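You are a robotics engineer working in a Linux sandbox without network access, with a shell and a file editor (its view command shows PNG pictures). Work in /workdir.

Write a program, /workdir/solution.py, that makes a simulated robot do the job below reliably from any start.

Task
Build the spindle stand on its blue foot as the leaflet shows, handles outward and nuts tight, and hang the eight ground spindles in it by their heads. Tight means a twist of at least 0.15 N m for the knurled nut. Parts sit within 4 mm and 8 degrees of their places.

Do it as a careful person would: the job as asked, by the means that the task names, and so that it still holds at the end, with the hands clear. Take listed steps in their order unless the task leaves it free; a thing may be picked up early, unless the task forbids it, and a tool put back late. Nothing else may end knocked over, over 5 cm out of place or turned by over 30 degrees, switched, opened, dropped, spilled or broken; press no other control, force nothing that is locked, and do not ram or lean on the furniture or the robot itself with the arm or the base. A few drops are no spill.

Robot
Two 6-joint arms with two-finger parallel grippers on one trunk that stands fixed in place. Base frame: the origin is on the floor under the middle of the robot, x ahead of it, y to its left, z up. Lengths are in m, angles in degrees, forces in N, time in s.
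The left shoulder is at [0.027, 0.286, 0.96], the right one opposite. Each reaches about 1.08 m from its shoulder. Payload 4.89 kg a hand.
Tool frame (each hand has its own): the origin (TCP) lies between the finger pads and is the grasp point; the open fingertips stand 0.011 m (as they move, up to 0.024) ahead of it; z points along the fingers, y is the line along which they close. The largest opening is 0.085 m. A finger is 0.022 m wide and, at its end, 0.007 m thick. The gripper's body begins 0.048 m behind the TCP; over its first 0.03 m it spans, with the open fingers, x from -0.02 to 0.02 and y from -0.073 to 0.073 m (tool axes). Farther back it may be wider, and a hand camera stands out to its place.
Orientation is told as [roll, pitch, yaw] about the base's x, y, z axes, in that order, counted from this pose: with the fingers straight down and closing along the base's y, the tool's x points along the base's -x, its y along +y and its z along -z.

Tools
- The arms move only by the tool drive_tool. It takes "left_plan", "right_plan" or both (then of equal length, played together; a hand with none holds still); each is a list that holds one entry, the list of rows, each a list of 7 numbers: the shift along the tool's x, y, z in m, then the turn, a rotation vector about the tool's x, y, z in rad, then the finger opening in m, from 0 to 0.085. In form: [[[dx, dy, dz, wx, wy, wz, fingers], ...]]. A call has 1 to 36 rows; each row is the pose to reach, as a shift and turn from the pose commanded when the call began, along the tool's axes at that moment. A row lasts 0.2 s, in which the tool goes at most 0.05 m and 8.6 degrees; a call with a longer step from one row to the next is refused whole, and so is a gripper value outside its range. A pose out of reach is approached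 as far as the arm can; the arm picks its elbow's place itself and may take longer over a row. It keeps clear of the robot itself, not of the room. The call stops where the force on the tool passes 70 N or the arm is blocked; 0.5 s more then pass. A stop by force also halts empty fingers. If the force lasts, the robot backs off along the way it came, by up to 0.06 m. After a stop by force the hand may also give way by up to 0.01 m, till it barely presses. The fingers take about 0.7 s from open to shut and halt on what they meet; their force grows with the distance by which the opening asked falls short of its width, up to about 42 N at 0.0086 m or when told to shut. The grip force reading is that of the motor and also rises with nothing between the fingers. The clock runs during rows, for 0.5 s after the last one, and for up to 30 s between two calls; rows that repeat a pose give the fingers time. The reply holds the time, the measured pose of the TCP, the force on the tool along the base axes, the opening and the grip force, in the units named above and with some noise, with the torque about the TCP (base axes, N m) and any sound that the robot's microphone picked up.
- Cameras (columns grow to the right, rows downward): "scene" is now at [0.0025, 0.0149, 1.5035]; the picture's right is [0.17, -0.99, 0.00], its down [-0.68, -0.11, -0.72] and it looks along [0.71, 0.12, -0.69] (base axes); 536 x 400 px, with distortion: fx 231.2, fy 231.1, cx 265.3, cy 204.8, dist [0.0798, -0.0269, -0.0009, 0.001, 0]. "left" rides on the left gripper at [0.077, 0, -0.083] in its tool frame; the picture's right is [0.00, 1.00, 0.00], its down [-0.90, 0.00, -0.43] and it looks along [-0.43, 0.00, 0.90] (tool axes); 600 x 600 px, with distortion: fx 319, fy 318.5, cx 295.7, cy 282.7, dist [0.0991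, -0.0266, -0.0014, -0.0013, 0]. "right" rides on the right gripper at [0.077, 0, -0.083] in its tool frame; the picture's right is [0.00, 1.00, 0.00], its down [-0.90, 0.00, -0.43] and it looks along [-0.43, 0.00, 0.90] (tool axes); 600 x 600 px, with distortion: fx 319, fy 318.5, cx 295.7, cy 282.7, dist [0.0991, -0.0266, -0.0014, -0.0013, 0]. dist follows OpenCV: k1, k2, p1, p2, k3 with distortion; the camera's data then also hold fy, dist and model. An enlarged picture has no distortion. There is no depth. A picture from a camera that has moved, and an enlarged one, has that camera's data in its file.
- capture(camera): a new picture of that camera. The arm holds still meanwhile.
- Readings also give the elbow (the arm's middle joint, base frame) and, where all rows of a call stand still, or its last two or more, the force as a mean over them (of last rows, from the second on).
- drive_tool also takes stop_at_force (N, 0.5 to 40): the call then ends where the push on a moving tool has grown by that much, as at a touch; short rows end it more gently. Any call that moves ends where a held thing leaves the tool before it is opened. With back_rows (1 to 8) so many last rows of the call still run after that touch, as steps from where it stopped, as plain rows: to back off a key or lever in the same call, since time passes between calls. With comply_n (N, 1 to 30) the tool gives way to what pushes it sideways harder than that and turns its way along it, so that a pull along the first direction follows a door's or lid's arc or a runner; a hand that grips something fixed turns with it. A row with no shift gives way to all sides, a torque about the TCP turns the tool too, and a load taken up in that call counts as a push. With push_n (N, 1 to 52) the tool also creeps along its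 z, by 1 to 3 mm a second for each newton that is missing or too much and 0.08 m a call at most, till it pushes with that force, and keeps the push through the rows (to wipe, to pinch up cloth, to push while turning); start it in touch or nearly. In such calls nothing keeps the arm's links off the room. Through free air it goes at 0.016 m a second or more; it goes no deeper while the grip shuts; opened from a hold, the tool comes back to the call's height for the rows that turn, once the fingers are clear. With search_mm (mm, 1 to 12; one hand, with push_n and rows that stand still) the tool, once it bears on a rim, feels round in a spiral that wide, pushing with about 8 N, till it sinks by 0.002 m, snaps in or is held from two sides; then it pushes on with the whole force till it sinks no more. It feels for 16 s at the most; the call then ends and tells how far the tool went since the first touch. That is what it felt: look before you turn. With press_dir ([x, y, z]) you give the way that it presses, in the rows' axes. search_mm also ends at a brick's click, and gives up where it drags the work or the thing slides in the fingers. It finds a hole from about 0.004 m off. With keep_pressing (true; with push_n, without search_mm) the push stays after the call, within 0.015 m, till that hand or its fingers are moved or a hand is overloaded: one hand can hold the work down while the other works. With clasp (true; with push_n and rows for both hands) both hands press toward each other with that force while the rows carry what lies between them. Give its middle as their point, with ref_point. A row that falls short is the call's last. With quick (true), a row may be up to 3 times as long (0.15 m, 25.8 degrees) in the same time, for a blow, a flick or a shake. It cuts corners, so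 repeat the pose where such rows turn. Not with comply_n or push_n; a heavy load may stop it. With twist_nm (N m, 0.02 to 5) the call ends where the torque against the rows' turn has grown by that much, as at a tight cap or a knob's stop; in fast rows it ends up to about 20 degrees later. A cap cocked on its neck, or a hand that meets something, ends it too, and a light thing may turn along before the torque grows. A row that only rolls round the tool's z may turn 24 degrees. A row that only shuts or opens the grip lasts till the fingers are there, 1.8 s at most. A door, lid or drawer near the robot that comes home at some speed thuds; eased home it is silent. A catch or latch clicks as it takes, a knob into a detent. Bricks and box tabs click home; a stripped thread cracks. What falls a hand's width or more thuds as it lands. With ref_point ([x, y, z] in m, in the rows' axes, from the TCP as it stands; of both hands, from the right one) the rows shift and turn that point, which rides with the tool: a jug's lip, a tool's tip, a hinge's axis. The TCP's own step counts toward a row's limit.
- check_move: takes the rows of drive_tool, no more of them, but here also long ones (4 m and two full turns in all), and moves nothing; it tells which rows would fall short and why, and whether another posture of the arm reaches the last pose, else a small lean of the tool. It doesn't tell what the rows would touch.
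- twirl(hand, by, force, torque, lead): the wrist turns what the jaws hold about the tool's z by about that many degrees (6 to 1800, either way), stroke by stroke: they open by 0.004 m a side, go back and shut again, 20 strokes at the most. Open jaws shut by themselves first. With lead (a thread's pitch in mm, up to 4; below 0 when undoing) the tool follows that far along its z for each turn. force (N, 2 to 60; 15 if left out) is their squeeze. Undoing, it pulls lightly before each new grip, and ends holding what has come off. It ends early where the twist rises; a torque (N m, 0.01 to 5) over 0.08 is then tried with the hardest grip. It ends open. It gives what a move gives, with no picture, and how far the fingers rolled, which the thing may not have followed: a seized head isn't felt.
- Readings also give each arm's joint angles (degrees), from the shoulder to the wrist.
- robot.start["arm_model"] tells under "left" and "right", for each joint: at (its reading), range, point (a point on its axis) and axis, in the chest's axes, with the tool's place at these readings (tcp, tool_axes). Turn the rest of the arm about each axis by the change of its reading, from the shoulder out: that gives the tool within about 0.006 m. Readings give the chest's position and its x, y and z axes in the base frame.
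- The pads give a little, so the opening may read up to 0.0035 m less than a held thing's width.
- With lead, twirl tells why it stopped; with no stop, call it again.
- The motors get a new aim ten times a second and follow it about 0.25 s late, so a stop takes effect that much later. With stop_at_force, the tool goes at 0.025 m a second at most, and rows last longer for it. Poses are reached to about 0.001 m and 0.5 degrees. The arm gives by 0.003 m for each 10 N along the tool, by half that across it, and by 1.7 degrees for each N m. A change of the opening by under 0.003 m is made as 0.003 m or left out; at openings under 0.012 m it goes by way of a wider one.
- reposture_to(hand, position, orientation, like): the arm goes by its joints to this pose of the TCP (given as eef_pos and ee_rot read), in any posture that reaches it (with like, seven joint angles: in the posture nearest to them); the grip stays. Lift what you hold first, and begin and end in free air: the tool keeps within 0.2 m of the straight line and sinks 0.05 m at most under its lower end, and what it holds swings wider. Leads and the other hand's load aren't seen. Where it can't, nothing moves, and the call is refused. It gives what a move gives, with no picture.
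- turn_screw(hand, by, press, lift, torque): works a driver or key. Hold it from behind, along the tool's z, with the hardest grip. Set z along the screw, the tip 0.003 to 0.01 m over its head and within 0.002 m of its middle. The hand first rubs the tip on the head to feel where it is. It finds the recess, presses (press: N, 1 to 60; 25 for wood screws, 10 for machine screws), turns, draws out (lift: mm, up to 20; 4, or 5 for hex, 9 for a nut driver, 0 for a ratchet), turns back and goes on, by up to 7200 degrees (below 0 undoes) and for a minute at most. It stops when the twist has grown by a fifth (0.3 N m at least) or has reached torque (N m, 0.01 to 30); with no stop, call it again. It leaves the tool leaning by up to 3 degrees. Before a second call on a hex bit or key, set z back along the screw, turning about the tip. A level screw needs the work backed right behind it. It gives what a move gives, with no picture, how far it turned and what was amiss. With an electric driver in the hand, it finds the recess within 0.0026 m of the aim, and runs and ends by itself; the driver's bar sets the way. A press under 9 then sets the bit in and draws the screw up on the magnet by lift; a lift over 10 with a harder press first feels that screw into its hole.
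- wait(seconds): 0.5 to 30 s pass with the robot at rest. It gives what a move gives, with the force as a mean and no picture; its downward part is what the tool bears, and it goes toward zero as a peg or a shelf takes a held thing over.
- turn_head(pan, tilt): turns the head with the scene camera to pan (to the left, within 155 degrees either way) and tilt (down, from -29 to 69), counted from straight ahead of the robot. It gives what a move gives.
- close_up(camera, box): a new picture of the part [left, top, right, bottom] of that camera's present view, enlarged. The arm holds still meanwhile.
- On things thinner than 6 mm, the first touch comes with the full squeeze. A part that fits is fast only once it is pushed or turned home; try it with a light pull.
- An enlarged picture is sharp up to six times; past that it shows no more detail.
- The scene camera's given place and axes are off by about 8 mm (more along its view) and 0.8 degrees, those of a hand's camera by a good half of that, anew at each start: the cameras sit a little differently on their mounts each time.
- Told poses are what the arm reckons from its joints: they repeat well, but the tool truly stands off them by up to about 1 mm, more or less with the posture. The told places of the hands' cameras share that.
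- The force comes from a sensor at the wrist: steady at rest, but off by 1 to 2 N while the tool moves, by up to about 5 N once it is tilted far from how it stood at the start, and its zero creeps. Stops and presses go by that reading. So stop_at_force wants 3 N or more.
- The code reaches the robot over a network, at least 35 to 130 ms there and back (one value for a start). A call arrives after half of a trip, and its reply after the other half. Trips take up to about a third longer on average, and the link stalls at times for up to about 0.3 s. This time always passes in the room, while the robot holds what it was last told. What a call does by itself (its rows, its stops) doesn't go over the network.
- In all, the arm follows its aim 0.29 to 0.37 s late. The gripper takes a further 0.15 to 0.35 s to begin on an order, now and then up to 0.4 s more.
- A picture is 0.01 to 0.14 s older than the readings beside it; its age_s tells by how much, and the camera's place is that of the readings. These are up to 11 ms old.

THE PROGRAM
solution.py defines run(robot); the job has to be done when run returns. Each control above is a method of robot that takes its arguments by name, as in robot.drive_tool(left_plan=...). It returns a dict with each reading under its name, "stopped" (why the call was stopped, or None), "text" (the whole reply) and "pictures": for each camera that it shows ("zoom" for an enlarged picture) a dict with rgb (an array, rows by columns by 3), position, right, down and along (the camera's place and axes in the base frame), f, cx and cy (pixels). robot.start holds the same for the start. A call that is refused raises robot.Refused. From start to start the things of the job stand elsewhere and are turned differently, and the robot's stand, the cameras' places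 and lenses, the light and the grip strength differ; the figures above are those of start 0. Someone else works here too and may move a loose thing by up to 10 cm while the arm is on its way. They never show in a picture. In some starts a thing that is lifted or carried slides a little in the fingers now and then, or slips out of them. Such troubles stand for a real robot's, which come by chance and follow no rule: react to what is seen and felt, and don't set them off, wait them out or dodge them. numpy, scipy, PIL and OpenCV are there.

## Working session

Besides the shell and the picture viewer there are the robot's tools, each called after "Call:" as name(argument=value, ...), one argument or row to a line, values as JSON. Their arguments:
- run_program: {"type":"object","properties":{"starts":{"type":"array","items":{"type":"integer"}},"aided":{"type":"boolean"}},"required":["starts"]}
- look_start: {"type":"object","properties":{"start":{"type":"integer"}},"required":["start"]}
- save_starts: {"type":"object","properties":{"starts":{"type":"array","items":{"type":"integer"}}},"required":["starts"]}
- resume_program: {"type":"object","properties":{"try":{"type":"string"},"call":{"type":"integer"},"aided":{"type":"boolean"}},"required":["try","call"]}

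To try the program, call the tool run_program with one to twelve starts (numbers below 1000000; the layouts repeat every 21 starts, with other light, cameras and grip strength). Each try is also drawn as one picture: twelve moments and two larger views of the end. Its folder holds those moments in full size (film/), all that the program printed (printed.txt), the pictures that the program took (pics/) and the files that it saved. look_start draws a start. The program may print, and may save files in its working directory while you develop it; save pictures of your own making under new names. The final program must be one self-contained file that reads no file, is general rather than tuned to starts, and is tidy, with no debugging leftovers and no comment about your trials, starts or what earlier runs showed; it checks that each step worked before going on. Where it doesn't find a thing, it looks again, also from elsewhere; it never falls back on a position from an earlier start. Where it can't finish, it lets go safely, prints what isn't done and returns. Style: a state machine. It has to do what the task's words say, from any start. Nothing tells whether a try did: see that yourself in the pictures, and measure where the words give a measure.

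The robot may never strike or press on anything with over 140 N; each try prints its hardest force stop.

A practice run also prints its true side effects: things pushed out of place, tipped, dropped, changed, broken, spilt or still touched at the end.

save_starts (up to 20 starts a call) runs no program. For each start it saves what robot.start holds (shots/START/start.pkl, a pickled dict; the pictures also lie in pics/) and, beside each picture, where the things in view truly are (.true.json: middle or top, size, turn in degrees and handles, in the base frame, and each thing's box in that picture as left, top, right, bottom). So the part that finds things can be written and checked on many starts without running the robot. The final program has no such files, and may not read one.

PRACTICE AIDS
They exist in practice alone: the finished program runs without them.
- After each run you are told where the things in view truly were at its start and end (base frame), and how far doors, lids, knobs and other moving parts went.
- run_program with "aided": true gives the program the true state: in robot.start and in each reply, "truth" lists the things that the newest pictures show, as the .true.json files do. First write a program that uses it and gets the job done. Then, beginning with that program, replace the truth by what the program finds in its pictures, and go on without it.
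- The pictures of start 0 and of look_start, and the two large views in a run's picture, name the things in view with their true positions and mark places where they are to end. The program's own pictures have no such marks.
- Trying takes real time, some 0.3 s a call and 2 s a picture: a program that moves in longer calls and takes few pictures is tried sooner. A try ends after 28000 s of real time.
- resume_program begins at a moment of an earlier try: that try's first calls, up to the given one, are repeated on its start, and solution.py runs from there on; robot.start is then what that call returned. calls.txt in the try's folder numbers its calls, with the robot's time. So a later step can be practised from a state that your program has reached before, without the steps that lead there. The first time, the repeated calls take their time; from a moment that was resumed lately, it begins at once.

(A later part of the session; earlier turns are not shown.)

```bash
cd /workdir && cat src/30_arm.py src/40_parts.py
```

```text
# ---------------------------------------------------------------- arms

ROW_SHIFT, ROW_TURN, MOST_ROWS, RESTING_ROWS = 0.045, 8.0, 36, 2
FULL_OPEN = 0.085
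USUAL_BENCH = 0.74
MOVING_JOINTS = [0, 1, 3, 4, 5, 6]
JOINT_MARGINS, WRIST_BEND = np.radians([5, 5, 14, 3, 5, 6]), np.radians([22, 138])
CAMERA, WRIST, LINK_RADIUS = np.array([0.077, 0.0, -0.083]), np.array([0.0, 0.0, -0.242]), 0.055
NO_LOAD = np.zeros((0, 3))


def fingertip_lead(width):
    """How far the fingertips stand ahead of the TCP at this opening."""
    return float(np.interp(width, [0, 0.02, 0.04, 0.06, 0.085], [0.024, 0.0237, 0.0218, 0.0182, 0.011]))


def hand_balls(width):
    """Centres (tool frame) and radii of points and balls that outline the hand and its camera."""
    half, lead = width / 2, fingertip_lead(width)
    pad = [(half + out, lead - back) for out, backs in ((0, (0, 0.004, 0.008, 0.014, 0.02)), (0.0035, [0]), (0.007, [0]),
                                                        (0.01, [0.003]), (0.013, (0.006, 0.01, 0.014, 0.019, 0.025, 0.038)))
           for back in backs]
    lever = [(half + 0.031, lead - 0.046), ((half + 0.098) / 2, (lead - 0.124) / 2), (0.068, -0.078)]
    link = [(half + 0.008, lead - 0.04), (0.024, -0.048), (0.04, -0.07)]
    points = [(x, side * y, z) for side in (-1, 1)
              for outline, run in ((pad, np.linspace(-0.011, 0.011, 7)), (lever, (-0.012, 0, 0.012)), (link, (-0.02, 0.02)))
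              for y, z in outline for x in run]
    points += [(x, y, z) for x, z in ((0.064, -0.088), (0.085, -0.08), (0.097, -0.108), (-0.057, -0.08), (-0.057, -0.125))
               for y in (-0.028, -0.01, 0.01, 0.028)]
    body = [(0, 0, z) for z in np.arange(-0.115, -0.27, -0.025)]
    return np.array(points + body), np.array([0.0] * len(points) + [0.042] * len(body))


def thinned(poses, step):
    """As few of a dense run of poses as the limits of a row allow, without the first."""
    rows = poses[:1]
    for pose, following in zip(poses[1:], poses[2:]):
        if norm(following.p - rows[-1].p) > step or turn_between(following, rows[-1]) > ROW_TURN:
            rows.append(pose)
    return rows[1:] + poses[-1:]


def told_pose(readings, side):
    turn = Rotation.from_euler("xyz", readings[f"{side}_ee_rot"], degrees=True).as_matrix()
    return Pose(readings[f"{side}_eef_pos"], turn @ FINGERS_DOWN)


class Link:
    """The calls to the robot; keeps the newest of every reading."""

    def __init__(self, robot):
        self.robot = robot
        self.readings = dict(robot.start)

    def call(self, name, **arguments):
        try:
            reply = getattr(self.robot, name)(**arguments)
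        except self.robot.Refused as refusal:
            raise Setback(f"{name} was refused: {refusal}")
        self.readings.update(reply)
        return reply


class Arm:
    """One arm: its kinematics, its moves and its camera."""

    def __init__(self, link, side):
        self.link, self.side = link, side
        model = link.robot.start["arm_model"][side]
        chest = np.array(link.robot.start["chest position"])
        self.q0 = np.radians(model["at"])[MOVING_JOINTS]
        self.limits = np.radians(model["range"])[MOVING_JOINTS]
        self.easy = self.limits + np.outer(JOINT_MARGINS, [1, -1])
        self.easy[4] = WRIST_BEND
        self.points = np.array(model["point"])[MOVING_JOINTS] + chest
        self.axes = unit(np.array(model["axis"])[MOVING_JOINTS])
        self.tool0 = Pose(np.array(model["tcp"]) + chest,
                          Rotation.from_matrix(np.array(model["tool_axes"]).T).as_matrix())
        self.base = level(self.points[0])
        self.opening, self.load = FULL_OPEN, NO_LOAD
        self.mount = np.zeros(6)
        self.gains = np.ones(3)
        self.top = USUAL_BENCH
        self.failed_grasps, self.last_grasp = [], None

    def reading(self, name):
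        return np.array(self.link.readings[f"{self.side}_{name}"], float)

    @property
    def pose(self):
        return told_pose(self.link.readings, self.side)

    @property
    def joints(self):
        return np.radians(self.reading("joint angles"))[MOVING_JOINTS]

    @property
    def width(self):
        return float(self.reading("width"))

    @property
    def force(self):
        return self.reading("force")

    def forward(self, q):
        """The tool's pose, and a point and the axis of each joint, at joint angles q."""
        frame, points, axes = Pose(np.zeros(3)), [], []
        for point, axis, change in zip(self.points, self.axes, q - self.q0):
            points.append(frame(point))
            axes.append(frame.R @ axis)
            turn = rotation(axis * change)
            frame = frame @ Pose(point - turn @ point, turn)
        return frame @ self.tool0, np.array(points), np.array(axes)

    def solve(self, goal, q):
        """Joint angles for a pose, followed on from q; None if it is out of reach."""
        q = q.copy()
        for _ in range(60):
            tool, points, axes = self.forward(q)
            error = np.r_[goal.p - tool.p, 0.3 * cv2.Rodrigues(goal.R @ tool.R.T)[0].ravel()]
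            if norm(error) < 2e-4:
                return q
            J = np.vstack([np.cross(axes, tool.p - points).T, 0.3 * axes.T])
            step = np.linalg.solve(J.T @ J + 1e-5 * np.eye(6), J.T @ error)
            q += step * min(1.0, 0.35 / np.abs(step).max())
            q[2] = max(q[2], self.limits[2, 0])
        return None

    def strain(self, q):
        """How far joint angles lie outside the range in which the arm moves freely."""
        return max(0.0, (self.easy[:, 0] - q).max(), (q - self.easy[:, 1]).max())

    def posture(self, goal):
        """Joint angles that reach a pose without strain, or None."""
        start = self.tool0.turned(swing(self.tool0.R[:, 2], goal.R[:, 2]))
        q = self.solve(Pose(goal.p, start.R), self.q0)
        q = None if q is None else self.solve(goal, q)
        if q is None:
            return None
        q[5] = wrap(q[5], 2 * np.pi)
        return None if self.strain(q) else q

    def links(self, q):
        """Points along the arm from its elbow to its wrist."""
        tool, points, _ = self.forward(q)
        ends = [*points[2:5], tool(WRIST)]
        return np.vstack([np.linspace(a, b, count, endpoint=False) for a, b, count in zip(ends, ends[1:], (8, 3, 3))])

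    def balls(self, postures):
        """For each posture, the centres of balls that outline the arm, its hand and its load; and their radii."""
        hand, radii = hand_balls(self.opening or self.width)
        centres = np.array([np.vstack([self.forward(q)[0](np.vstack([hand, self.load])), self.links(q)]) for q in postures])
        radii = np.r_[radii, np.full(len(self.load), 0.006)]
        return centres, np.r_[radii, np.full(centres.shape[1] - len(radii), LINK_RADIUS)]

    def reaches(self, *goals):
        return all(self.posture(goal) is not None for goal in goals)

    def failed_at(self, grasp):
        """Whether a grasp much like this one has been tried in vain."""
        return any(norm(grasp.p - old.p) < 0.008 and turn_between(grasp, old) < 14 for old in self.failed_grasps)

    def bearing(self, point):
        return heading(point - self.base)

    def plan(self, poses, origin):
        """Poses as the rows of a call, counted from `origin`."""
        back = origin.inverse()
        rows = [[float(v) for v in (*back(pose.p), *rotation_vector(back.R @ pose.R), self.opening)] for pose in poses]
        return {f"{self.side}_plan": [rows]}

    def drive(self, poses, origin=None, **options):
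        """Play poses in one call; returns why it was stopped, or None."""
        return self.link.call("drive_tool", **self.plan(poses, origin or self.pose), **options)["stopped"]

    def play(self, poses, checked=False, **options):
        """Play any number of poses, if so wished after the robot's own check; returns why they were stopped."""
        origin = self.pose
        while poses:
            turned = [turn_between(origin, pose) > 165 for pose in poses[:MOST_ROWS]]
            count = turned.index(True) if any(turned) else len(turned)
            if checked:
                verdict = self.link.call("check_move", **self.plan(poses[:count], origin))["text"]
                if "fall short" in verdict:
                    raise Setback(verdict)
            stopped = self.drive(poses[:count], origin, **options)
            if stopped:
                return stopped
            origin, poses = poses[count - 1], poses[count:]
        return None

    def fly(self, poses):
        """Play poses through free air and come to rest; a stop is a setback."""
        stopped = self.play(poses + poses[-1:] * RESTING_ROWS, checked=len(poses) > 4)
        if stopped:
            raise Setback(f"the {self.side} arm was stopped: {stopped}")
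        if norm(self.pose.p - poses[-1].p) > 0.012:
            raise Setback(f"the {self.side} arm fell short of its goal")

    def move(self, goal, step=ROW_SHIFT):
        """Go a short, straight way through free air."""
        start = self.pose
        turn = rotation_vector(goal.R @ start.R.T)
        count = int(max(1, np.ceil(norm(goal.p - start.p) / step), np.ceil(np.degrees(norm(turn)) / ROW_TURN)))
        self.fly([start.turned(turn * t).shifted((goal.p - start.p) * t) for t in np.arange(1, count + 1) / count])

    def shift(self, shift, step=0.02, **options):
        """Shift the commanded pose; returns whether the call was stopped."""
        origin = self.pose
        count = int(np.clip(np.ceil(norm(shift) / step), 1, MOST_ROWS - 1))
        poses = [origin.shifted(np.asarray(shift) * k / count) for k in range(1, count + 1)]
        return bool(self.drive(poses + poses[-1:], origin, **options))

    def settle(self, goal, point=(0, 0, 0), within=0.0006, along=Z, tries=4):
        """Bring a point that rides with the tool to where the goal puts it, closely across `along`."""
        for _ in range(tries):
            pose = self.pose
            error = goal(point) - pose(point)
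            across = error - (error @ along) * along
            if turn_between(goal, pose) > 0.6 or norm(error) > 0.002:
                self.move(goal, step=0.02)
            elif norm(across) > within:
                self.shift(0.7 * across)
            else:
                break

    def feel(self, push, radius):
        """Press down and feel round for a hole."""
        down = [float(v) for v in self.pose.R.T @ -Z]
        self.drive([self.pose] * 2, push_n=push, search_mm=1000 * radius, press_dir=down)

    def grip(self, opening):
        """Open or shut the fingers in place; returns the width that they come to."""
        self.opening, self.load = opening, NO_LOAD
        self.drive([self.pose])
        return self.width

    def view(self, picture):
        return View(picture, self.mount, self.gains, self.pose, self.width)

    def look(self):
        return self.view(self.link.call("capture", camera=self.side)["pictures"][self.side])

    def camera(self):
        """The geometry of the camera's present view, without taking a picture."""
        first = self.link.robot.start
        moved = self.pose @ told_pose(first, self.side).inverse()
        picture = dict(first["pictures"][self.side])
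        picture.update({name: moved.R @ picture[name] for name in ("right", "down", "along")},
                       position=moved(picture["position"]))
        return self.view(picture)

    def look_at(self, points, margin=12):
        """An enlarged picture that shows these points."""
        camera = self.camera()
        pixels = camera.project(np.reshape(points, (-1, 3)))
        low, high = pixels.min(0) - margin, pixels.max(0) + margin
        size = np.array(camera.image.shape[1::-1])
        side = float(np.clip((high - low).max(), 100, size.min()))
        corner = np.clip((low + high - side) / 2, 0, size - side)
        box = [int(v) for v in (*corner, *(corner + side))]
        return self.view(self.link.call("close_up", camera=self.side, box=box)["pictures"]["zoom"])


def viewpoint(target, distance, axes, slant=12):
    """The tool's pose from which its camera sees a target, `slant` off the fingers' direction."""
    return Pose(target - axes @ (distance * about(Y, -slant) @ Z + CAMERA), axes)

# ---------------------------------------------------------------- the parts

# The stand's frame lies level with the tops of the foot's sockets, x along the foot.
FOOT_HEIGHT, TRAY_FLOOR, BOARD_HEIGHT, SOCKET_DEPTH = 0.034, 0.004, 0.010, 0.030
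FOOT_RELIEF = [(0.0, 0.0, 0.125, 0.08, TRAY_FLOOR), *((x, 0.0, 0.002, 0.08, 0.014) for x in (-0.123, 0.123)),
               *((0.0, y, 0.125, 0.002, 0.014) for y in (-0.078, 0.078))]
CORNERS = np.array([[x, y, 0] for y in (0.05, -0.05) for x in (-0.095, 0.095)])
HOLES = np.array([[x, y, 0] for y in (0.022, -0.022) for x in (-0.054, -0.018, 0.018, 0.054)])
LEG_SIDE, LEG_BAR, LEG_LENGTH = 0.012, 0.130, 0.160
PLATE_THICKNESS, BAR_WIDTH, BAR_HEIGHT = 0.006, 0.018, 0.010
PLATE_TOP = LEG_BAR - SOCKET_DEPTH + PLATE_THICKNESS
HANDLE_TOP, HANDLE_ENDS = PLATE_TOP + BAR_HEIGHT, (1, -1)
STUD_TIP = LEG_LENGTH - SOCKET_DEPTH
SHANK, SPINDLE_LENGTH, SHANK_WIDTH, HEAD_WIDTH = 0.112, 0.140, 0.008, 0.012

# The rack's frame lies on its board, in the middle of the row of legs, x toward the spindles.
RACK_BOARD = [(0.05, 0.0, 0.155, 0.135)]
BLOCK_HEIGHT = 0.022
RACK_RELIEF = [(0.0, 0.0, 0.015, 0.116, BLOCK_HEIGHT), *((x, 0.0, 0.0045, 0.128, 0.0235) for x in (0.07, 0.154)),
               *((-0.07, y, 0.003, 0.003, 0.012) for y in (0.09, 0.03, -0.03, -0.09))]
LEG_SLOTS = [Pose([0, y, 0]) for y in (0.09, 0.03, -0.03, -0.09)]
SPINDLE_SLOTS = [Pose([0.05, y, 0.022], about(Y, 90)) for y in np.arange(-3.5, 4) * 0.032]

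# The frame of the plate's board lies on the bench, under the middle of the two rails.
RAIL_HEIGHT = 0.032
RAILS_RELIEF = [(0.0, -0.075, 0.135, 0.155, BOARD_HEIGHT), *((0.0, y, 0.055, 0.005, RAIL_HEIGHT) for y in (-0.036, 0.036))]

FOOT_BOXES = [(0.0, 0.0, 0.125, 0.08)]
PLATE_BOXES = [(0.0, 0.0, 0.108, 0.064)]
HANDLE_BOXES = [(0.0, 0.0, 0.009, 0.062), (0.0335, 0.0, 0.004, 0.03),
                (0.02, 0.03, 0.012, 0.004), (0.02, -0.03, 0.012, 0.004)]


def socket_shape(eye, centre=np.zeros(3), count=8):
    return joined([rectangle(centre, 0.0062, 0.0062, count, 1), rectangle(centre, 0.012, 0.012, count)])


def leg_place(corner):
    return Pose(CORNERS[corner] - SOCKET_DEPTH * Z)


def spindle_place(hole):
    return Pose(HOLES[hole] + (PLATE_TOP - SHANK) * Z)


def foot_with(legs):
    """A shape of the foot's sockets, with legs in some of them."""
    def shape(eye):
        return joined([*(socket_shape(eye, corner, 5) for k, corner in enumerate(CORNERS) if k not in legs),
                       *(rectangle(CORNERS[k], 0.012, 0.012, 5) for k in legs),
                       *(leg_shape(leg_place(k).inverse()(eye)).placed(leg_place(k)) for k in legs)])
    return shape


def foot_outline(eye):
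    return joined([foot_with([])(eye), rectangle(-0.02 * Z, 0.125, 0.08, 12)])


def leg_shape(eye):
    """A leg's upper part; its frame lies at its lower end, z toward the stud."""
    return joined([bar_outline(eye, 0.0058, 0.035, LEG_BAR, 16), rectangle(LEG_BAR * Z, 0.0058, 0.0058, 3),
                   rod_outline(eye, 0.003, LEG_BAR + 0.004, LEG_LENGTH - 0.004, 5)])


def spindle_shape(eye):
    """A spindle's frame lies at its tip, z toward the head."""
    return joined([rod_outline(eye, 0.004, 0.003, SHANK - 0.003, 16),
                   rod_outline(eye, 0.006, SHANK + 0.002, SPINDLE_LENGTH - 0.002, 6),
                   end_outline(eye, 0.003, 0.0, -1), end_outline(eye, 0.0055, SPINDLE_LENGTH, 1)])


def end_outline(eye, radius, z, side):
    """The arc that bounds a cylinder's upper (side 1) or lower (side -1) end, as seen from `eye`."""
    facing = (eye[2] - z) * side > 0
    middle = heading(eye) + (180 if facing else 0)
    angles = np.radians(middle + np.linspace(-50, 50, 5))
    out = np.c_[np.cos(angles), np.sin(angles), np.zeros(5)]
    sight = unit(z * Z - eye)
    return Edges(z * Z + radius * out, np.cross(Z, out), unit(side * Z - side * sight[2] * sight))


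def rack_shape(eye):
    parts = [(leg_shape, slot) for slot in LEG_SLOTS] + [(spindle_shape, slot) for slot in SPINDLE_SLOTS]
    return joined([shape(slot.inverse()(eye)).placed(slot) for shape, slot in parts])


def block_shape(eye):
    """The rack's block, once the legs are out of it."""
    return joined([rectangle(BLOCK_HEIGHT * Z, 0.0145, 0.1147, 8),
                   *(rectangle(slot(BLOCK_HEIGHT * Z), 0.0065, 0.0065, 4, 1) for slot in LEG_SLOTS)])


def hole_shape(eye):
    return circle(np.zeros(3), 0.0045, 24)


def slab_side(eye, middle, run, out, depth):
    """The outline of one side of a slab: its lower edge if that side shows from the eye, else its upper one."""
    middle = middle - (depth - 0.0003 if (eye - middle) @ out > 0 else 0.0003) * Z
    return segment(middle - run, middle + run, out, 12)


def plate_with(handles, spindles):
    """A shape of the plate with some handles and spindles; its frame lies in the middle of its upper face."""
    def shape(eye):
        parts = [slab_side(eye, 0.064 * out, 0.08 * X, out, PLATE_THICKNESS) for out in (Y, -Y)]
        parts += [slab_side(eye, 0.086 * end * X + BAR_HEIGHT * Z, 0.035 * Y, -end * X, BAR_HEIGHT) if end in handles
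                  else slab_side(eye, 0.108 * end * X, 0.05 * Y, end * X, PLATE_THICKNESS) for end in HANDLE_ENDS]
        parts += [circle(hole + (SPINDLE_LENGTH - SHANK) * Z, 0.0015, 6, 1) if k in spindles else circle(hole, 0.0045, 12)
                  for k, hole in enumerate(HOLES)]
        return joined(parts)
    return shape


def plate_shape(eye):
    return joined([*(circle(hole, 0.0045, 12) for hole in HOLES), *(circle(corner, 0.00375, 10) for corner in CORNERS),
                   rectangle(np.zeros(3), 0.108, 0.064, 10)])


def handle_shape(eye):
    """A handle's frame lies in the middle of its bar's upper face, x toward the loop."""
    loop = Pose([0.0335, 0, -0.005], about(X, 90))
    return joined([circle(0.05 * Y, 0.0038, 16), circle(-0.05 * Y, 0.0038, 16),
                   segment([-0.009, -0.062, 0], [-0.009, 0.062, 0], -X, 14),
                   segment([0.009, -0.062, 0], [0.009, 0.062, 0], X, 14),
                   *(segment([-0.009, y, 0], [0.009, y, 0], y * Y, 4) for y in (-0.062, 0.062)),
                   rod_outline(loop.inverse()(eye), 0.004, -0.02, 0.02, 6).placed(loop)])


def rod_points(length):
    return np.linspace(0, length, 9)[:, None] * Z


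def box_corners(half_x, half_y, low, high):
    return np.array(list(product((-half_x, half_x), (-half_y, half_y), (low, high))))


def find_flat(views, test, boxes, centre, half, cell, yaws, rim):
    """The best place for a flat thing of one colour, and a score up to 1."""
    plan = Plan(centre, half, cell)
    return plan.match(plan.votes(views, test), boxes, yaws, rim)


def follow(views, shape, pose, reach, turn, spread):
    """Look for a shape near a pose; returns its fitted pose and how well the pictures bear it out."""
    if reach > 0.003:
        pose = scan(views, shape, pose, reach, turn)
    pose = refine(views, shape, pose, spread)
    return pose, agreement(views, shape, pose)


def best_fit(views, shape, guesses, spread):
    """The best of the fits of a shape that begin at some rough poses, and how well the pictures bear it out."""
    best = (None, 0.0)
    for guess in guesses:
        if guess is not None and best[1] < 0.8:
            pose = refine(views, shape, guess, spread, (0.0035, 0.002, 0.0012, 0.0008))
            best = max(best, (pose, agreement(views, shape, pose)), key=lambda fit: fit[1])
            note("  fit", shape.__name__, pose.p, pose.yaw, pose.tilt, agreement(views, shape, pose))
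    return best


def calibrate(views, poses, shape):
    """A camera's mount, from views of one thing that was fitted in each alone; and the misfit left."""
    traces, models = [], []
    for view, pose in zip(views, poses):
        models.append(seen_from(view, shape, pose))
        traces.append(Trace(view, models[-1].placed(pose), 0.0008, 1))
    start = Pose(poses[0].p, about(Z, poses[0].yaw))

    def misses(x):
        for view in views:
            view.correct(x[:6])
        return np.concatenate([trace.misses(displaced(start, x[6:])(model.points))
                               for trace, model in zip(traces, models)])

    spread = np.r_[leeway(0.006, 0.006, 0.008, 0.7, 0.7, 0.7), leeway(0.02, 0.02, 0.02, 0.1, 0.1, 3)]
    x = robust_solve(misses, robust_solve(misses, np.zeros(12), spread), spread)
    left = np.abs(misses(x))
    return x[:6], displaced(start, x[6:]), float(np.percentile(left[np.isfinite(left)], 80))
```

```bash
cd /workdir && cat src/50_bench.py src/55_hands.py
```

```text
# ---------------------------------------------------------------- the workplace

TRAVEL, LOW_TRAVEL, LOADED_SHIFT = 0.25, 0.055, 0.026
FROM_THE_FRONT = ((0, 0, 1.0), (25, 30, 1.15), (25, -30, 1.15))
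FROM_LOW_DOWN = ((55, 0, 1.0),)
FROM_ALL_ROUND = ((20, 80, 1.0), (-20, 0, 1.0), (20, 0, 1.0), (20, -80, 1.0))
TABLE_TINTS = (0.02, -0.2)
PARKED = {"left": Pose([0.52, 0.48, 1.1], tool_axes()), "right": Pose([0.48, -0.42, 1.08], tool_axes())}


def distances(points, boxes):
    """How far each point is from the nearest of some boxes, each a pose and half sizes."""
    least = np.full(np.shape(points)[:-1], np.inf)
    for box, half in boxes:
        outside = np.maximum(np.abs(box.inverse()(points)) - half, 0)
        least = np.minimum(least, np.sqrt((outside * outside).sum(-1)))
    return least


def room(poses, width, boxes):
    """For each pose of a hand, its least distance from the boxes."""
    centres, radii = hand_balls(width)
    return (distances(np.array([pose(centres) for pose in poses]), boxes) - radii).min(1)


class Bench:
    """What is known of the workplace, and ways to look at it and to move about in it."""

    def __init__(self, robot):
        self.link = Link(robot)
        self.left, self.right = Arm(self.link, "left"), Arm(self.link, "right")
        self.stand = self.rack = self.rails = None
        self.standing_legs, self.loose_nuts, self.false_nuts = [], [], []
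        self.racked_spindles = list(range(len(SPINDLE_SLOTS)))
        self.legs_in, self.handles_on, self.nuts_on, self.nuts_tight, self.spindles_in = [], [], [], [], []
        self.plate_on = False

    @property
    def top(self):
        return self.left.top

    # -- room

    def tall_things(self):
        leg = (0.007, 0.007, LEG_LENGTH / 2)
        boxes = [(pose @ Pose(Z * LEG_LENGTH / 2), leg) for pose in self.standing_legs]
        if self.rack is not None:
            boxes.append((self.rack @ Pose([0.29, 0.0, 0.1]), (0.05, 0.18, 0.12)))
        if self.stand is not None:
            parts = [(corner - 0.015 * Z, (0.012, 0.012, 0.015)) for corner in CORNERS]
            parts += [(CORNERS[k] + 0.05 * Z, leg) for k in self.legs_in]
            parts += [(0.103 * Z, (0.108, 0.064, 0.003))] * self.plate_on
            parts += [([x * end, 0, 0.111], half) for end in self.handles_on
                      for x, half in ((0.095, (0.009, 0.062, 0.005)), (0.12, (0.013, 0.034, 0.005)))]
            parts += [(CORNERS[k] + 0.124 * Z, (0.011, 0.011, 0.008)) for k in self.nuts_on]
            parts += [(HOLES[k] + 0.064 * Z, (0.006, 0.006, SPINDLE_LENGTH / 2)) for k in self.spindles_in]
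            boxes += [(self.stand @ Pose(middle), half) for middle, half in parts]
        return boxes

    def all_things(self, arm):
        """The tall things and the low ones, at the heights at which this arm sees them."""
        def relief(pose, base, blocks):
            frame = Pose(at_height(pose.p, arm.top + base), pose.R)
            return [(frame @ Pose([x, y, 0]), (a, b, height)) for x, y, a, b, height in blocks]

        front = 0.42 if self.rack is None else self.rack.p[0] - 0.2
        boxes = self.tall_things() + [(Pose([front + 0.5, 0, arm.top - 0.1]), (0.5, 2.0, 0.1))]
        if self.stand is not None:
            boxes += relief(self.stand, 0, FOOT_RELIEF)
        if self.rails is not None:
            boxes += relief(self.rails, 0, RAILS_RELIEF)
        if self.rack is not None:
            boxes += relief(self.rack, 0, [(*RACK_BOARD[0], BOARD_HEIGHT)]) + relief(self.rack, BOARD_HEIGHT, RACK_RELIEF)
            rack = Pose(at_height(self.rack.p, arm.top + BOARD_HEIGHT), self.rack.R)
            boxes += [(rack @ SPINDLE_SLOTS[k] @ Pose(Z * SPINDLE_LENGTH / 2), (0.005, 0.005, SPINDLE_LENGTH / 2))
                      for k in self.racked_spindles]
            neighbour = Pose([front + 0.36, rack.p[1] - 0.68, arm.top - 0.1])
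            boxes.append((neighbour, (0.5, 0.5, 0.1)))
        return boxes

    def other(self, arm):
        return self.right if arm is self.left else self.left

    def nearer_arm(self, place):
        """The arm that works at a place: the right one at the rack, the left one at the stand."""
        return self.left if self.rack.inverse()(place)[1] > 0.22 else self.right

    def allows(self, arm, *poses):
        """Whether the arm reaches these poses with its links clear of everything."""
        for pose in poses:
            q = arm.posture(pose)
            if q is None or distances(arm.links(q), self.all_things(arm)).min() < LINK_RADIUS + 0.01:
                return False
        return True

    def gaps(self, arm, postures):
        """For each posture, how far the arm and its load are from all things and from the other arm."""
        centres, radii = arm.balls(postures)
        (others,), their_radii = self.other(arm).balls([self.other(arm).joints])
        apart = [(cdist(own, others) - their_radii).min(1) for own in centres]
        over_plate = [(self.stand @ Pose(0.117 * Z), (0.108, 0.064, 0.018))] if self.plate_on else []
        return (np.minimum(distances(centres, self.all_things(arm) + over_plate), apart) - radii).min(1)

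    def climb(self, arm, q, height):
        """Postures from q up to a height, drawing back where the reach or the room needs it."""
        way, gap = [q], self.gaps(arm, [q])[0]
        while len(way) < 30:
            pose = arm.forward(way[-1])[0]
            if pose.p[2] >= height:
                break
            back, out = unit(level(arm.base - pose.p)), -pose.R[:, 2]
            compass = [about(Z, angle) @ back for angle in (0, 45, -45, 90, -90, 135, -135, 180)]
            for direction in (Z, Z + 0.5 * back, Z + out, out, *(rise * Z + aside for rise in (1, 0.3) for aside in compass)):
                q = arm.solve(pose.shifted(0.02 * unit(direction)), way[-1])
                if q is not None and arm.strain(q) <= arm.strain(way[-1]):
                    wider = self.gaps(arm, [q])[0]
                    if wider >= min(gap, 0.02) - 0.002:
                        way, gap = way + [q], wider
                        break
            else:
                break
        return way

    def route(self, arm, start, end):
        """Three runs of postures from one posture to another: up, across by the joints, and down."""
        for height in self.top + TRAVEL + np.arange(0, 0.21, 0.05):
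            up, down = self.climb(arm, start, height), self.climb(arm, end, height)[::-1]
            count = int(np.degrees(np.abs(down[0] - up[-1]) * [2, 2, 2, 1, 1, 0.7]).max()) + 2
            across = np.linspace(up[-1], down[0], count)
            gaps = self.gaps(arm, [*across[::3], across[-1]])
            if gaps.min() >= max(min(0.03, gaps[0] - 0.003, gaps[-1] - 0.003), 0.012):
                return up, across, down
        raise Setback(f"there is no free way for the {arm.side} arm")

    def low_route(self, arm, start, end):
        """Three runs of postures for a load: up, straight across no higher than is needed, and down; or None."""
        first, last = arm.forward(start)[0], arm.forward(end)[0]
        count = int(max(norm(level(last.p - first.p)) / 0.012, np.degrees(np.abs(end - start)).max() / 2.5)) + 2
        run, guides = 0.012 * np.arange(count), np.linspace(start, end, count)
        line = [Pose(level(p), arm.forward(q)[0].R) for p, q in zip(np.linspace(first.p, last.p, count), guides)]
        at_start, at_end = np.minimum(self.gaps(arm, [start, end]) - 0.002, 0.02)
        needs = np.minimum(np.minimum(at_start + 0.25 * run, 0.018 + 0.25 * run[::-1]), 0.025)

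        def posture(k, z, need):
            q = arm.solve(line[k].shifted(z * Z), guides[k])
            easy = q is not None and arm.strain(q) <= max(arm.strain(start), 0.03)
            return q if easy and self.gaps(arm, [q])[0] >= need else None

        outline = np.vstack([hand_balls(arm.width)[0], arm.load])
        heights = np.max([first.p[2] - run, last.p[2] - run[::-1],
                          [self.top + LOW_TRAVEL - pose(outline)[:, 2].min() for pose in line]], axis=0)
        for k in [*range(count), *reversed(range(count)), *range(count)]:
            z = next((z for z in heights[k] + np.arange(0, 0.25, 0.008) if posture(k, z, needs[k]) is not None), None)
            if z is None:
                return None
            heights = np.maximum(heights, z - np.abs(run - run[k]))
        runs = [[posture(0, z, at_start) for z in np.arange(first.p[2], heights[0] + 0.004, 0.008)],
                [posture(k, z, need) for k, (z, need) in enumerate(zip(heights, needs))],
                [posture(-1, z, at_end) for z in np.arange(last.p[2], heights[-1] + 0.004, 0.008)[::-1]]]
        return None if any(q is None for run in runs for q in run) else runs

    def go(self, arm, goal, opening=None):
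        """Travel to a pose through free air; slowly and low over the bench with a part in the hand."""
        if opening is not None:
            arm.opening = opening
        loaded = arm.opening == 0
        step = LOADED_SHIFT if loaded else ROW_SHIFT
        if norm(level(goal.p - arm.pose.p)) < 0.03 and turn_between(goal, arm.pose) < 10:
            return arm.move(goal, step)
        start, end = arm.solve(arm.pose, arm.joints), arm.posture(goal)
        start = arm.joints if start is None else start
        if end is None:
            raise Setback(f"the {arm.side} arm cannot reach its goal")
        rows = []
        for run in (loaded and self.low_route(arm, start, end)) or self.route(arm, start, end):
            if len(run) > 1:
                rows += rows[-1:] + thinned([arm.forward(q)[0] for q in run], step)
        arm.fly(rows[:-1] + [goal])

    def park(self, arm):
        if norm(arm.pose.p - PARKED[arm.side].p) > 0.02:
            self.go(arm, PARKED[arm.side])

    def call_up(self, arm):
        """Make way for one arm by parking the other."""
        self.park(self.other(arm))
        return arm

    def clear(self, arm, keep_hold=False):
        """Let go, unless told to keep hold, and rise straight up out of the work."""
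        if arm.opening == 0 and not keep_hold:
            arm.grip(min(arm.width + 0.012, FULL_OPEN))
        if arm.pose.R[2, 2] > -0.6 and not keep_hold:
            arm.shift(-0.04 * arm.pose.R[:, 2], stop_at_force=15)
        way = self.climb(arm, arm.joints, self.top + TRAVEL)
        if len(way) > 1:
            told = arm.forward(way[0])[0].inverse() @ arm.pose
            arm.play([arm.forward(q)[0] @ told for q in way[1:]], stop_at_force=20)

    def stand_aside(self, arm):
        """Take a part in the left hand up and out of the other hand's view of the stand."""
        here = arm.pose
        self.go(arm, Pose([min(here.p[0], 0.64), self.stand.p[1] + 0.28, self.top + TRAVEL + 0.06], here.R))

    def put_down(self, arm):
        """Lower what the hand still holds onto the bench beside the stand, and let go."""
        if arm.opening == 0 and arm.width > 0.003:
            self.clear(arm, keep_hold=True)
            spot = self.stand.p + [0.02, 0.27, 0] if arm is self.left else self.rack([0, -0.22, 0])
            self.go(arm, Pose(at_height(spot, self.top + TRAVEL), arm.pose.R))
            arm.shift(-TRAVEL * Z, stop_at_force=6)
            arm.grip(arm.width + 0.015)

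    def vantage(self, arm, target, distance, lean=0, turn=0, roll=0):
        """A free pose within reach from which the arm's camera sees the target, or None."""
        for farther, more in product((1.0, 1.2, 1.45), range(0, 61, 10)):
            axes = tool_axes(arm.bearing(target) + turn, min(lean + more, 60), roll)
            pose = viewpoint(target, distance * farther, axes)
            if room([pose], FULL_OPEN, self.all_things(arm))[0] > 0.025 and self.allows(arm, pose):
                return pose
        return None

    def visit(self, arm, target, distance, opening=FULL_OPEN, **how):
        """Take the arm's camera to where it sees a place."""
        pose = self.vantage(arm, target, distance, **how)
        if pose is None:
            raise Setback(f"the {arm.side} camera cannot get a view of the place")
        self.go(arm, pose, 0 if arm.opening == 0 else opening)

    def view(self, arm, target, distance, **how):
        self.visit(arm, target, distance, **how)
        return arm.look()

    def views(self, arm, target, distance, sides=FROM_THE_FRONT):
        """Pictures of a place from one side after another, for as long as they are asked for."""
        for lean, turn, farther in sides:
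            if self.vantage(arm, target, distance * farther, lean, turn) is not None:
                yield self.view(arm, target, distance * farther, lean=lean, turn=turn)

    # -- the stand

    def foot_in(self, view, near, half):
        """The foot's pose as one picture shows it, or None."""
        centre = at_height(near, self.top + 0.012)
        pose, score = find_flat([view], is_blue, FOOT_BOXES, centre, half, 0.004, np.arange(-180, 0, 3), 0.02)
        if score < 0.4:
            return None
        yaw = pose.yaw if self.stand is None else self.stand.yaw + wrap(pose.yaw - self.stand.yaw, 180)
        pose = scan([view], foot_outline, Pose(at_height(pose.p, self.top + FOOT_HEIGHT), about(Z, yaw)), 0.012, 3, 0.018)
        pose, share = follow([view], foot_with(self.legs_in), pose, 0, 0, leeway(0.004, 0.004, 0.006, 1, 1, 2))
        note("foot", pose.p, pose.yaw, score, share)
        return pose if share > 0.45 else None

    def balance(self, arm, view, foot):
        """Take a camera's colour cast from the bare table round the foot."""
        plan = Plan(at_height(foot.p, self.top), 0.2, 0.004)
        colours, seen = plan.colours(view)
        beyond = (np.abs(foot.inverse()(plan.points))[..., :2] - [0.125, 0.08]).max(-1)
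        red, blue, _ = tints(colours[seen & (beyond > 0.012) & (beyond < 0.035)])
        if len(red) > 100:
            cast = np.clip([np.median(red), np.median(blue)] - np.array(TABLE_TINTS), -0.3, 0.3)
            change = np.exp([-cast[0], 0, -cast[1]], dtype=np.float32)
            arm.gains, view.image = arm.gains * change, view.image * change

    def find_foot(self):
        """Look for the foot all over the bench."""
        for place in ([0.76, 0.17], [0.72, 0.4], [0.72, -0.05]):
            target = np.array([*place, self.top])
            for view in self.views(self.left, target, 0.42):
                foot = self.foot_in(view, target, 0.45)
                if foot is not None:
                    self.stand = Pose(at_height(foot.p, self.top + FOOT_HEIGHT), about(Z, foot.yaw))
                    self.balance(self.left, view, foot)
                    return
        raise Setback("the foot was not found")

    def calibrate(self, arm):
        """Find how the arm's camera truly sits on it, from views of the foot; returns the foot's pose."""
        arm.mount, views, poses = np.zeros(6), [], []
        for lean, turn, roll in ((0, 0, 90), (0, 0, 0), (0, 0, -90), (35, -25, -30), (45, 0, 0), (35, 25, 30)):
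            if self.vantage(arm, self.stand.p, 0.25, lean, turn, roll) is None:
                continue
            view = self.view(arm, self.stand.p, 0.25, lean=lean, turn=turn, roll=roll)
            foot = self.foot_in(view, self.stand.p, 0.3)
            if foot is not None:
                views.append(view)
                poses.append(foot)
        if len(views) < 4:
            raise Setback("too few pictures showed the foot")
        mount, foot, misfit = calibrate(views, poses, foot_with([]))
        note("calibrated", arm.side, len(views), mount[:3] * 1e3, np.degrees(mount[3:]), foot.p, foot.yaw, misfit)
        if misfit > 0.0009:
            raise Setback("the foot did not stay in one place")
        self.balance(arm, views[1], foot)
        arm.mount, arm.top = mount, foot.p[2] - FOOT_HEIGHT
        return Pose(foot.p, about(Z, foot.yaw))

    def follow_plate(self, view, reach=0.006):
        """Measure the stand again by the plate that lies on it."""
        guess = self.stand @ Pose(PLATE_TOP * Z)
        plate, share = follow([view], plate_with(self.handles_on, self.spindles_in), guess, reach, 1, leeway(0.002, 0.002, yaw=0.4))
        note("stand by plate", (plate.p - guess.p) * 1e3, plate.yaw - guess.yaw, share)
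        if share < 0.4:
            raise Setback("the stand is no longer where it was")
        self.stand = plate @ Pose(-PLATE_TOP * Z)

    # -- the rack

    def find_rack(self):
        """Look for the board that holds the legs and the spindles; a finer measurement stays if it agrees."""
        target = at_height(self.stand.p - [0.02, 0.3, 0] if self.rack is None else self.rack.p, self.top + BOARD_HEIGHT)
        for view in self.views(self.right, target, 0.4):
            if self.rack is None:
                self.balance(self.right, view, self.stand)
            rack, score = find_flat([view], is_wood, RACK_BOARD, target, 0.36, 0.004, np.arange(-30, 31, 2), 0.02)
            note("rack", rack.p, rack.yaw, score)
            if score > 0.45:
                if self.rack is None or norm(rack.p - self.rack.p) > 0.012 or turn_between(rack, self.rack) > 4:
                    self.rack = rack
                return
        raise Setback("the rack was not found")

    def follow_rack(self, view):
        """Measure the rack again with the right camera; returns whether the picture bore it out."""
        guess = Pose(at_height(self.rack.p, self.right.top + BOARD_HEIGHT), self.rack.R)
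        rack, share = follow([view], block_shape, guess, 0.012, 2, leeway(0.002, 0.002, yaw=1))
        note("rack by block", (rack.p - guess.p) * 1e3, rack.yaw - guess.yaw, share)
        if share > 0.5:
            self.rack = rack
        return share > 0.5


# ---------------------------------------------------------------- taking hold


def sight(view, shape, pose, kept, name, reach=0.005):
    """Measure a part again just before it is taken; it may have shifted, but not along `kept`."""
    start = Pose(pose.p, rotation(swing(Z, kept)))
    inner = start.inverse() @ pose
    moved, share = follow([view], lambda eye: shape(inner.inverse()(eye)).placed(inner), start, reach, 0,
                          leeway(0.002, 0.002))
    note(name, "close", (moved.p - pose.p) * 1e3, share)
    if share < 0.5:
        raise Setback(f"the {name} is no longer where it was")
    return moved @ inner


def take(arm, grasp, approach, width, slack=0.002):
    """Close in along the fingers, feeling for obstacles, and grip a thing of a known width."""
    opening, ahead = arm.opening, grasp.R[:, 2]
    arm.settle(grasp.shifted(-approach * ahead), along=ahead)
    for _ in range(3):
        stopped = arm.shift(grasp.p - arm.pose.p, stop_at_force=6)
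        if not stopped or norm(grasp.p - arm.pose.p) < slack:
            if abs(arm.grip(0) - width) < 0.003:
                arm.last_grasp = arm.pose
                return
            note("width", arm.width)
            arm.grip(opening)
            break
        note("met", (grasp.p - arm.pose.p) * 1e3, arm.force)
        arm.shift(-0.004 * ahead)
    arm.shift(-approach * ahead)
    arm.failed_grasps.append(grasp)
    raise Setback("the fingers could not take hold")


def lift(arm, rise, name):
    """Raise the part that has just been taken, and check that it came along."""
    width = arm.width
    arm.shift(rise, step=0.01)
    check_hold(arm, width, name)


def set_down(bench, arm, place, over=0.035):
    """Bring the hand to a pose, or as near it from above as what it holds allows, and let go."""
    bench.go(arm, place.shifted(over * Z))
    arm.shift(-(over + 0.004) * Z, step=0.003, stop_at_force=5)
    note("set down", (arm.pose.p - place.p) * 1e3, arm.force)
    arm.grip(arm.width + 0.012)
    arm.shift(0.035 * unit(Z - arm.pose.R[:, 2]), step=0.01)


def among_nuts(bench, arm):
    return bench.all_things(arm) + [(nut, (0.011, 0.011, 0.011)) for nut in bench.loose_nuts]


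def cramp(gap):
    return (np.maximum(0.004 - gap, 0) / 0.003) ** 2


def holds(arm, width):
    return arm.opening == 0 and abs(arm.width - width) < 0.003


def check_hold(arm, width, name):
    if not holds(arm, width):
        raise Setback(f"the {name} has left the hand")
```

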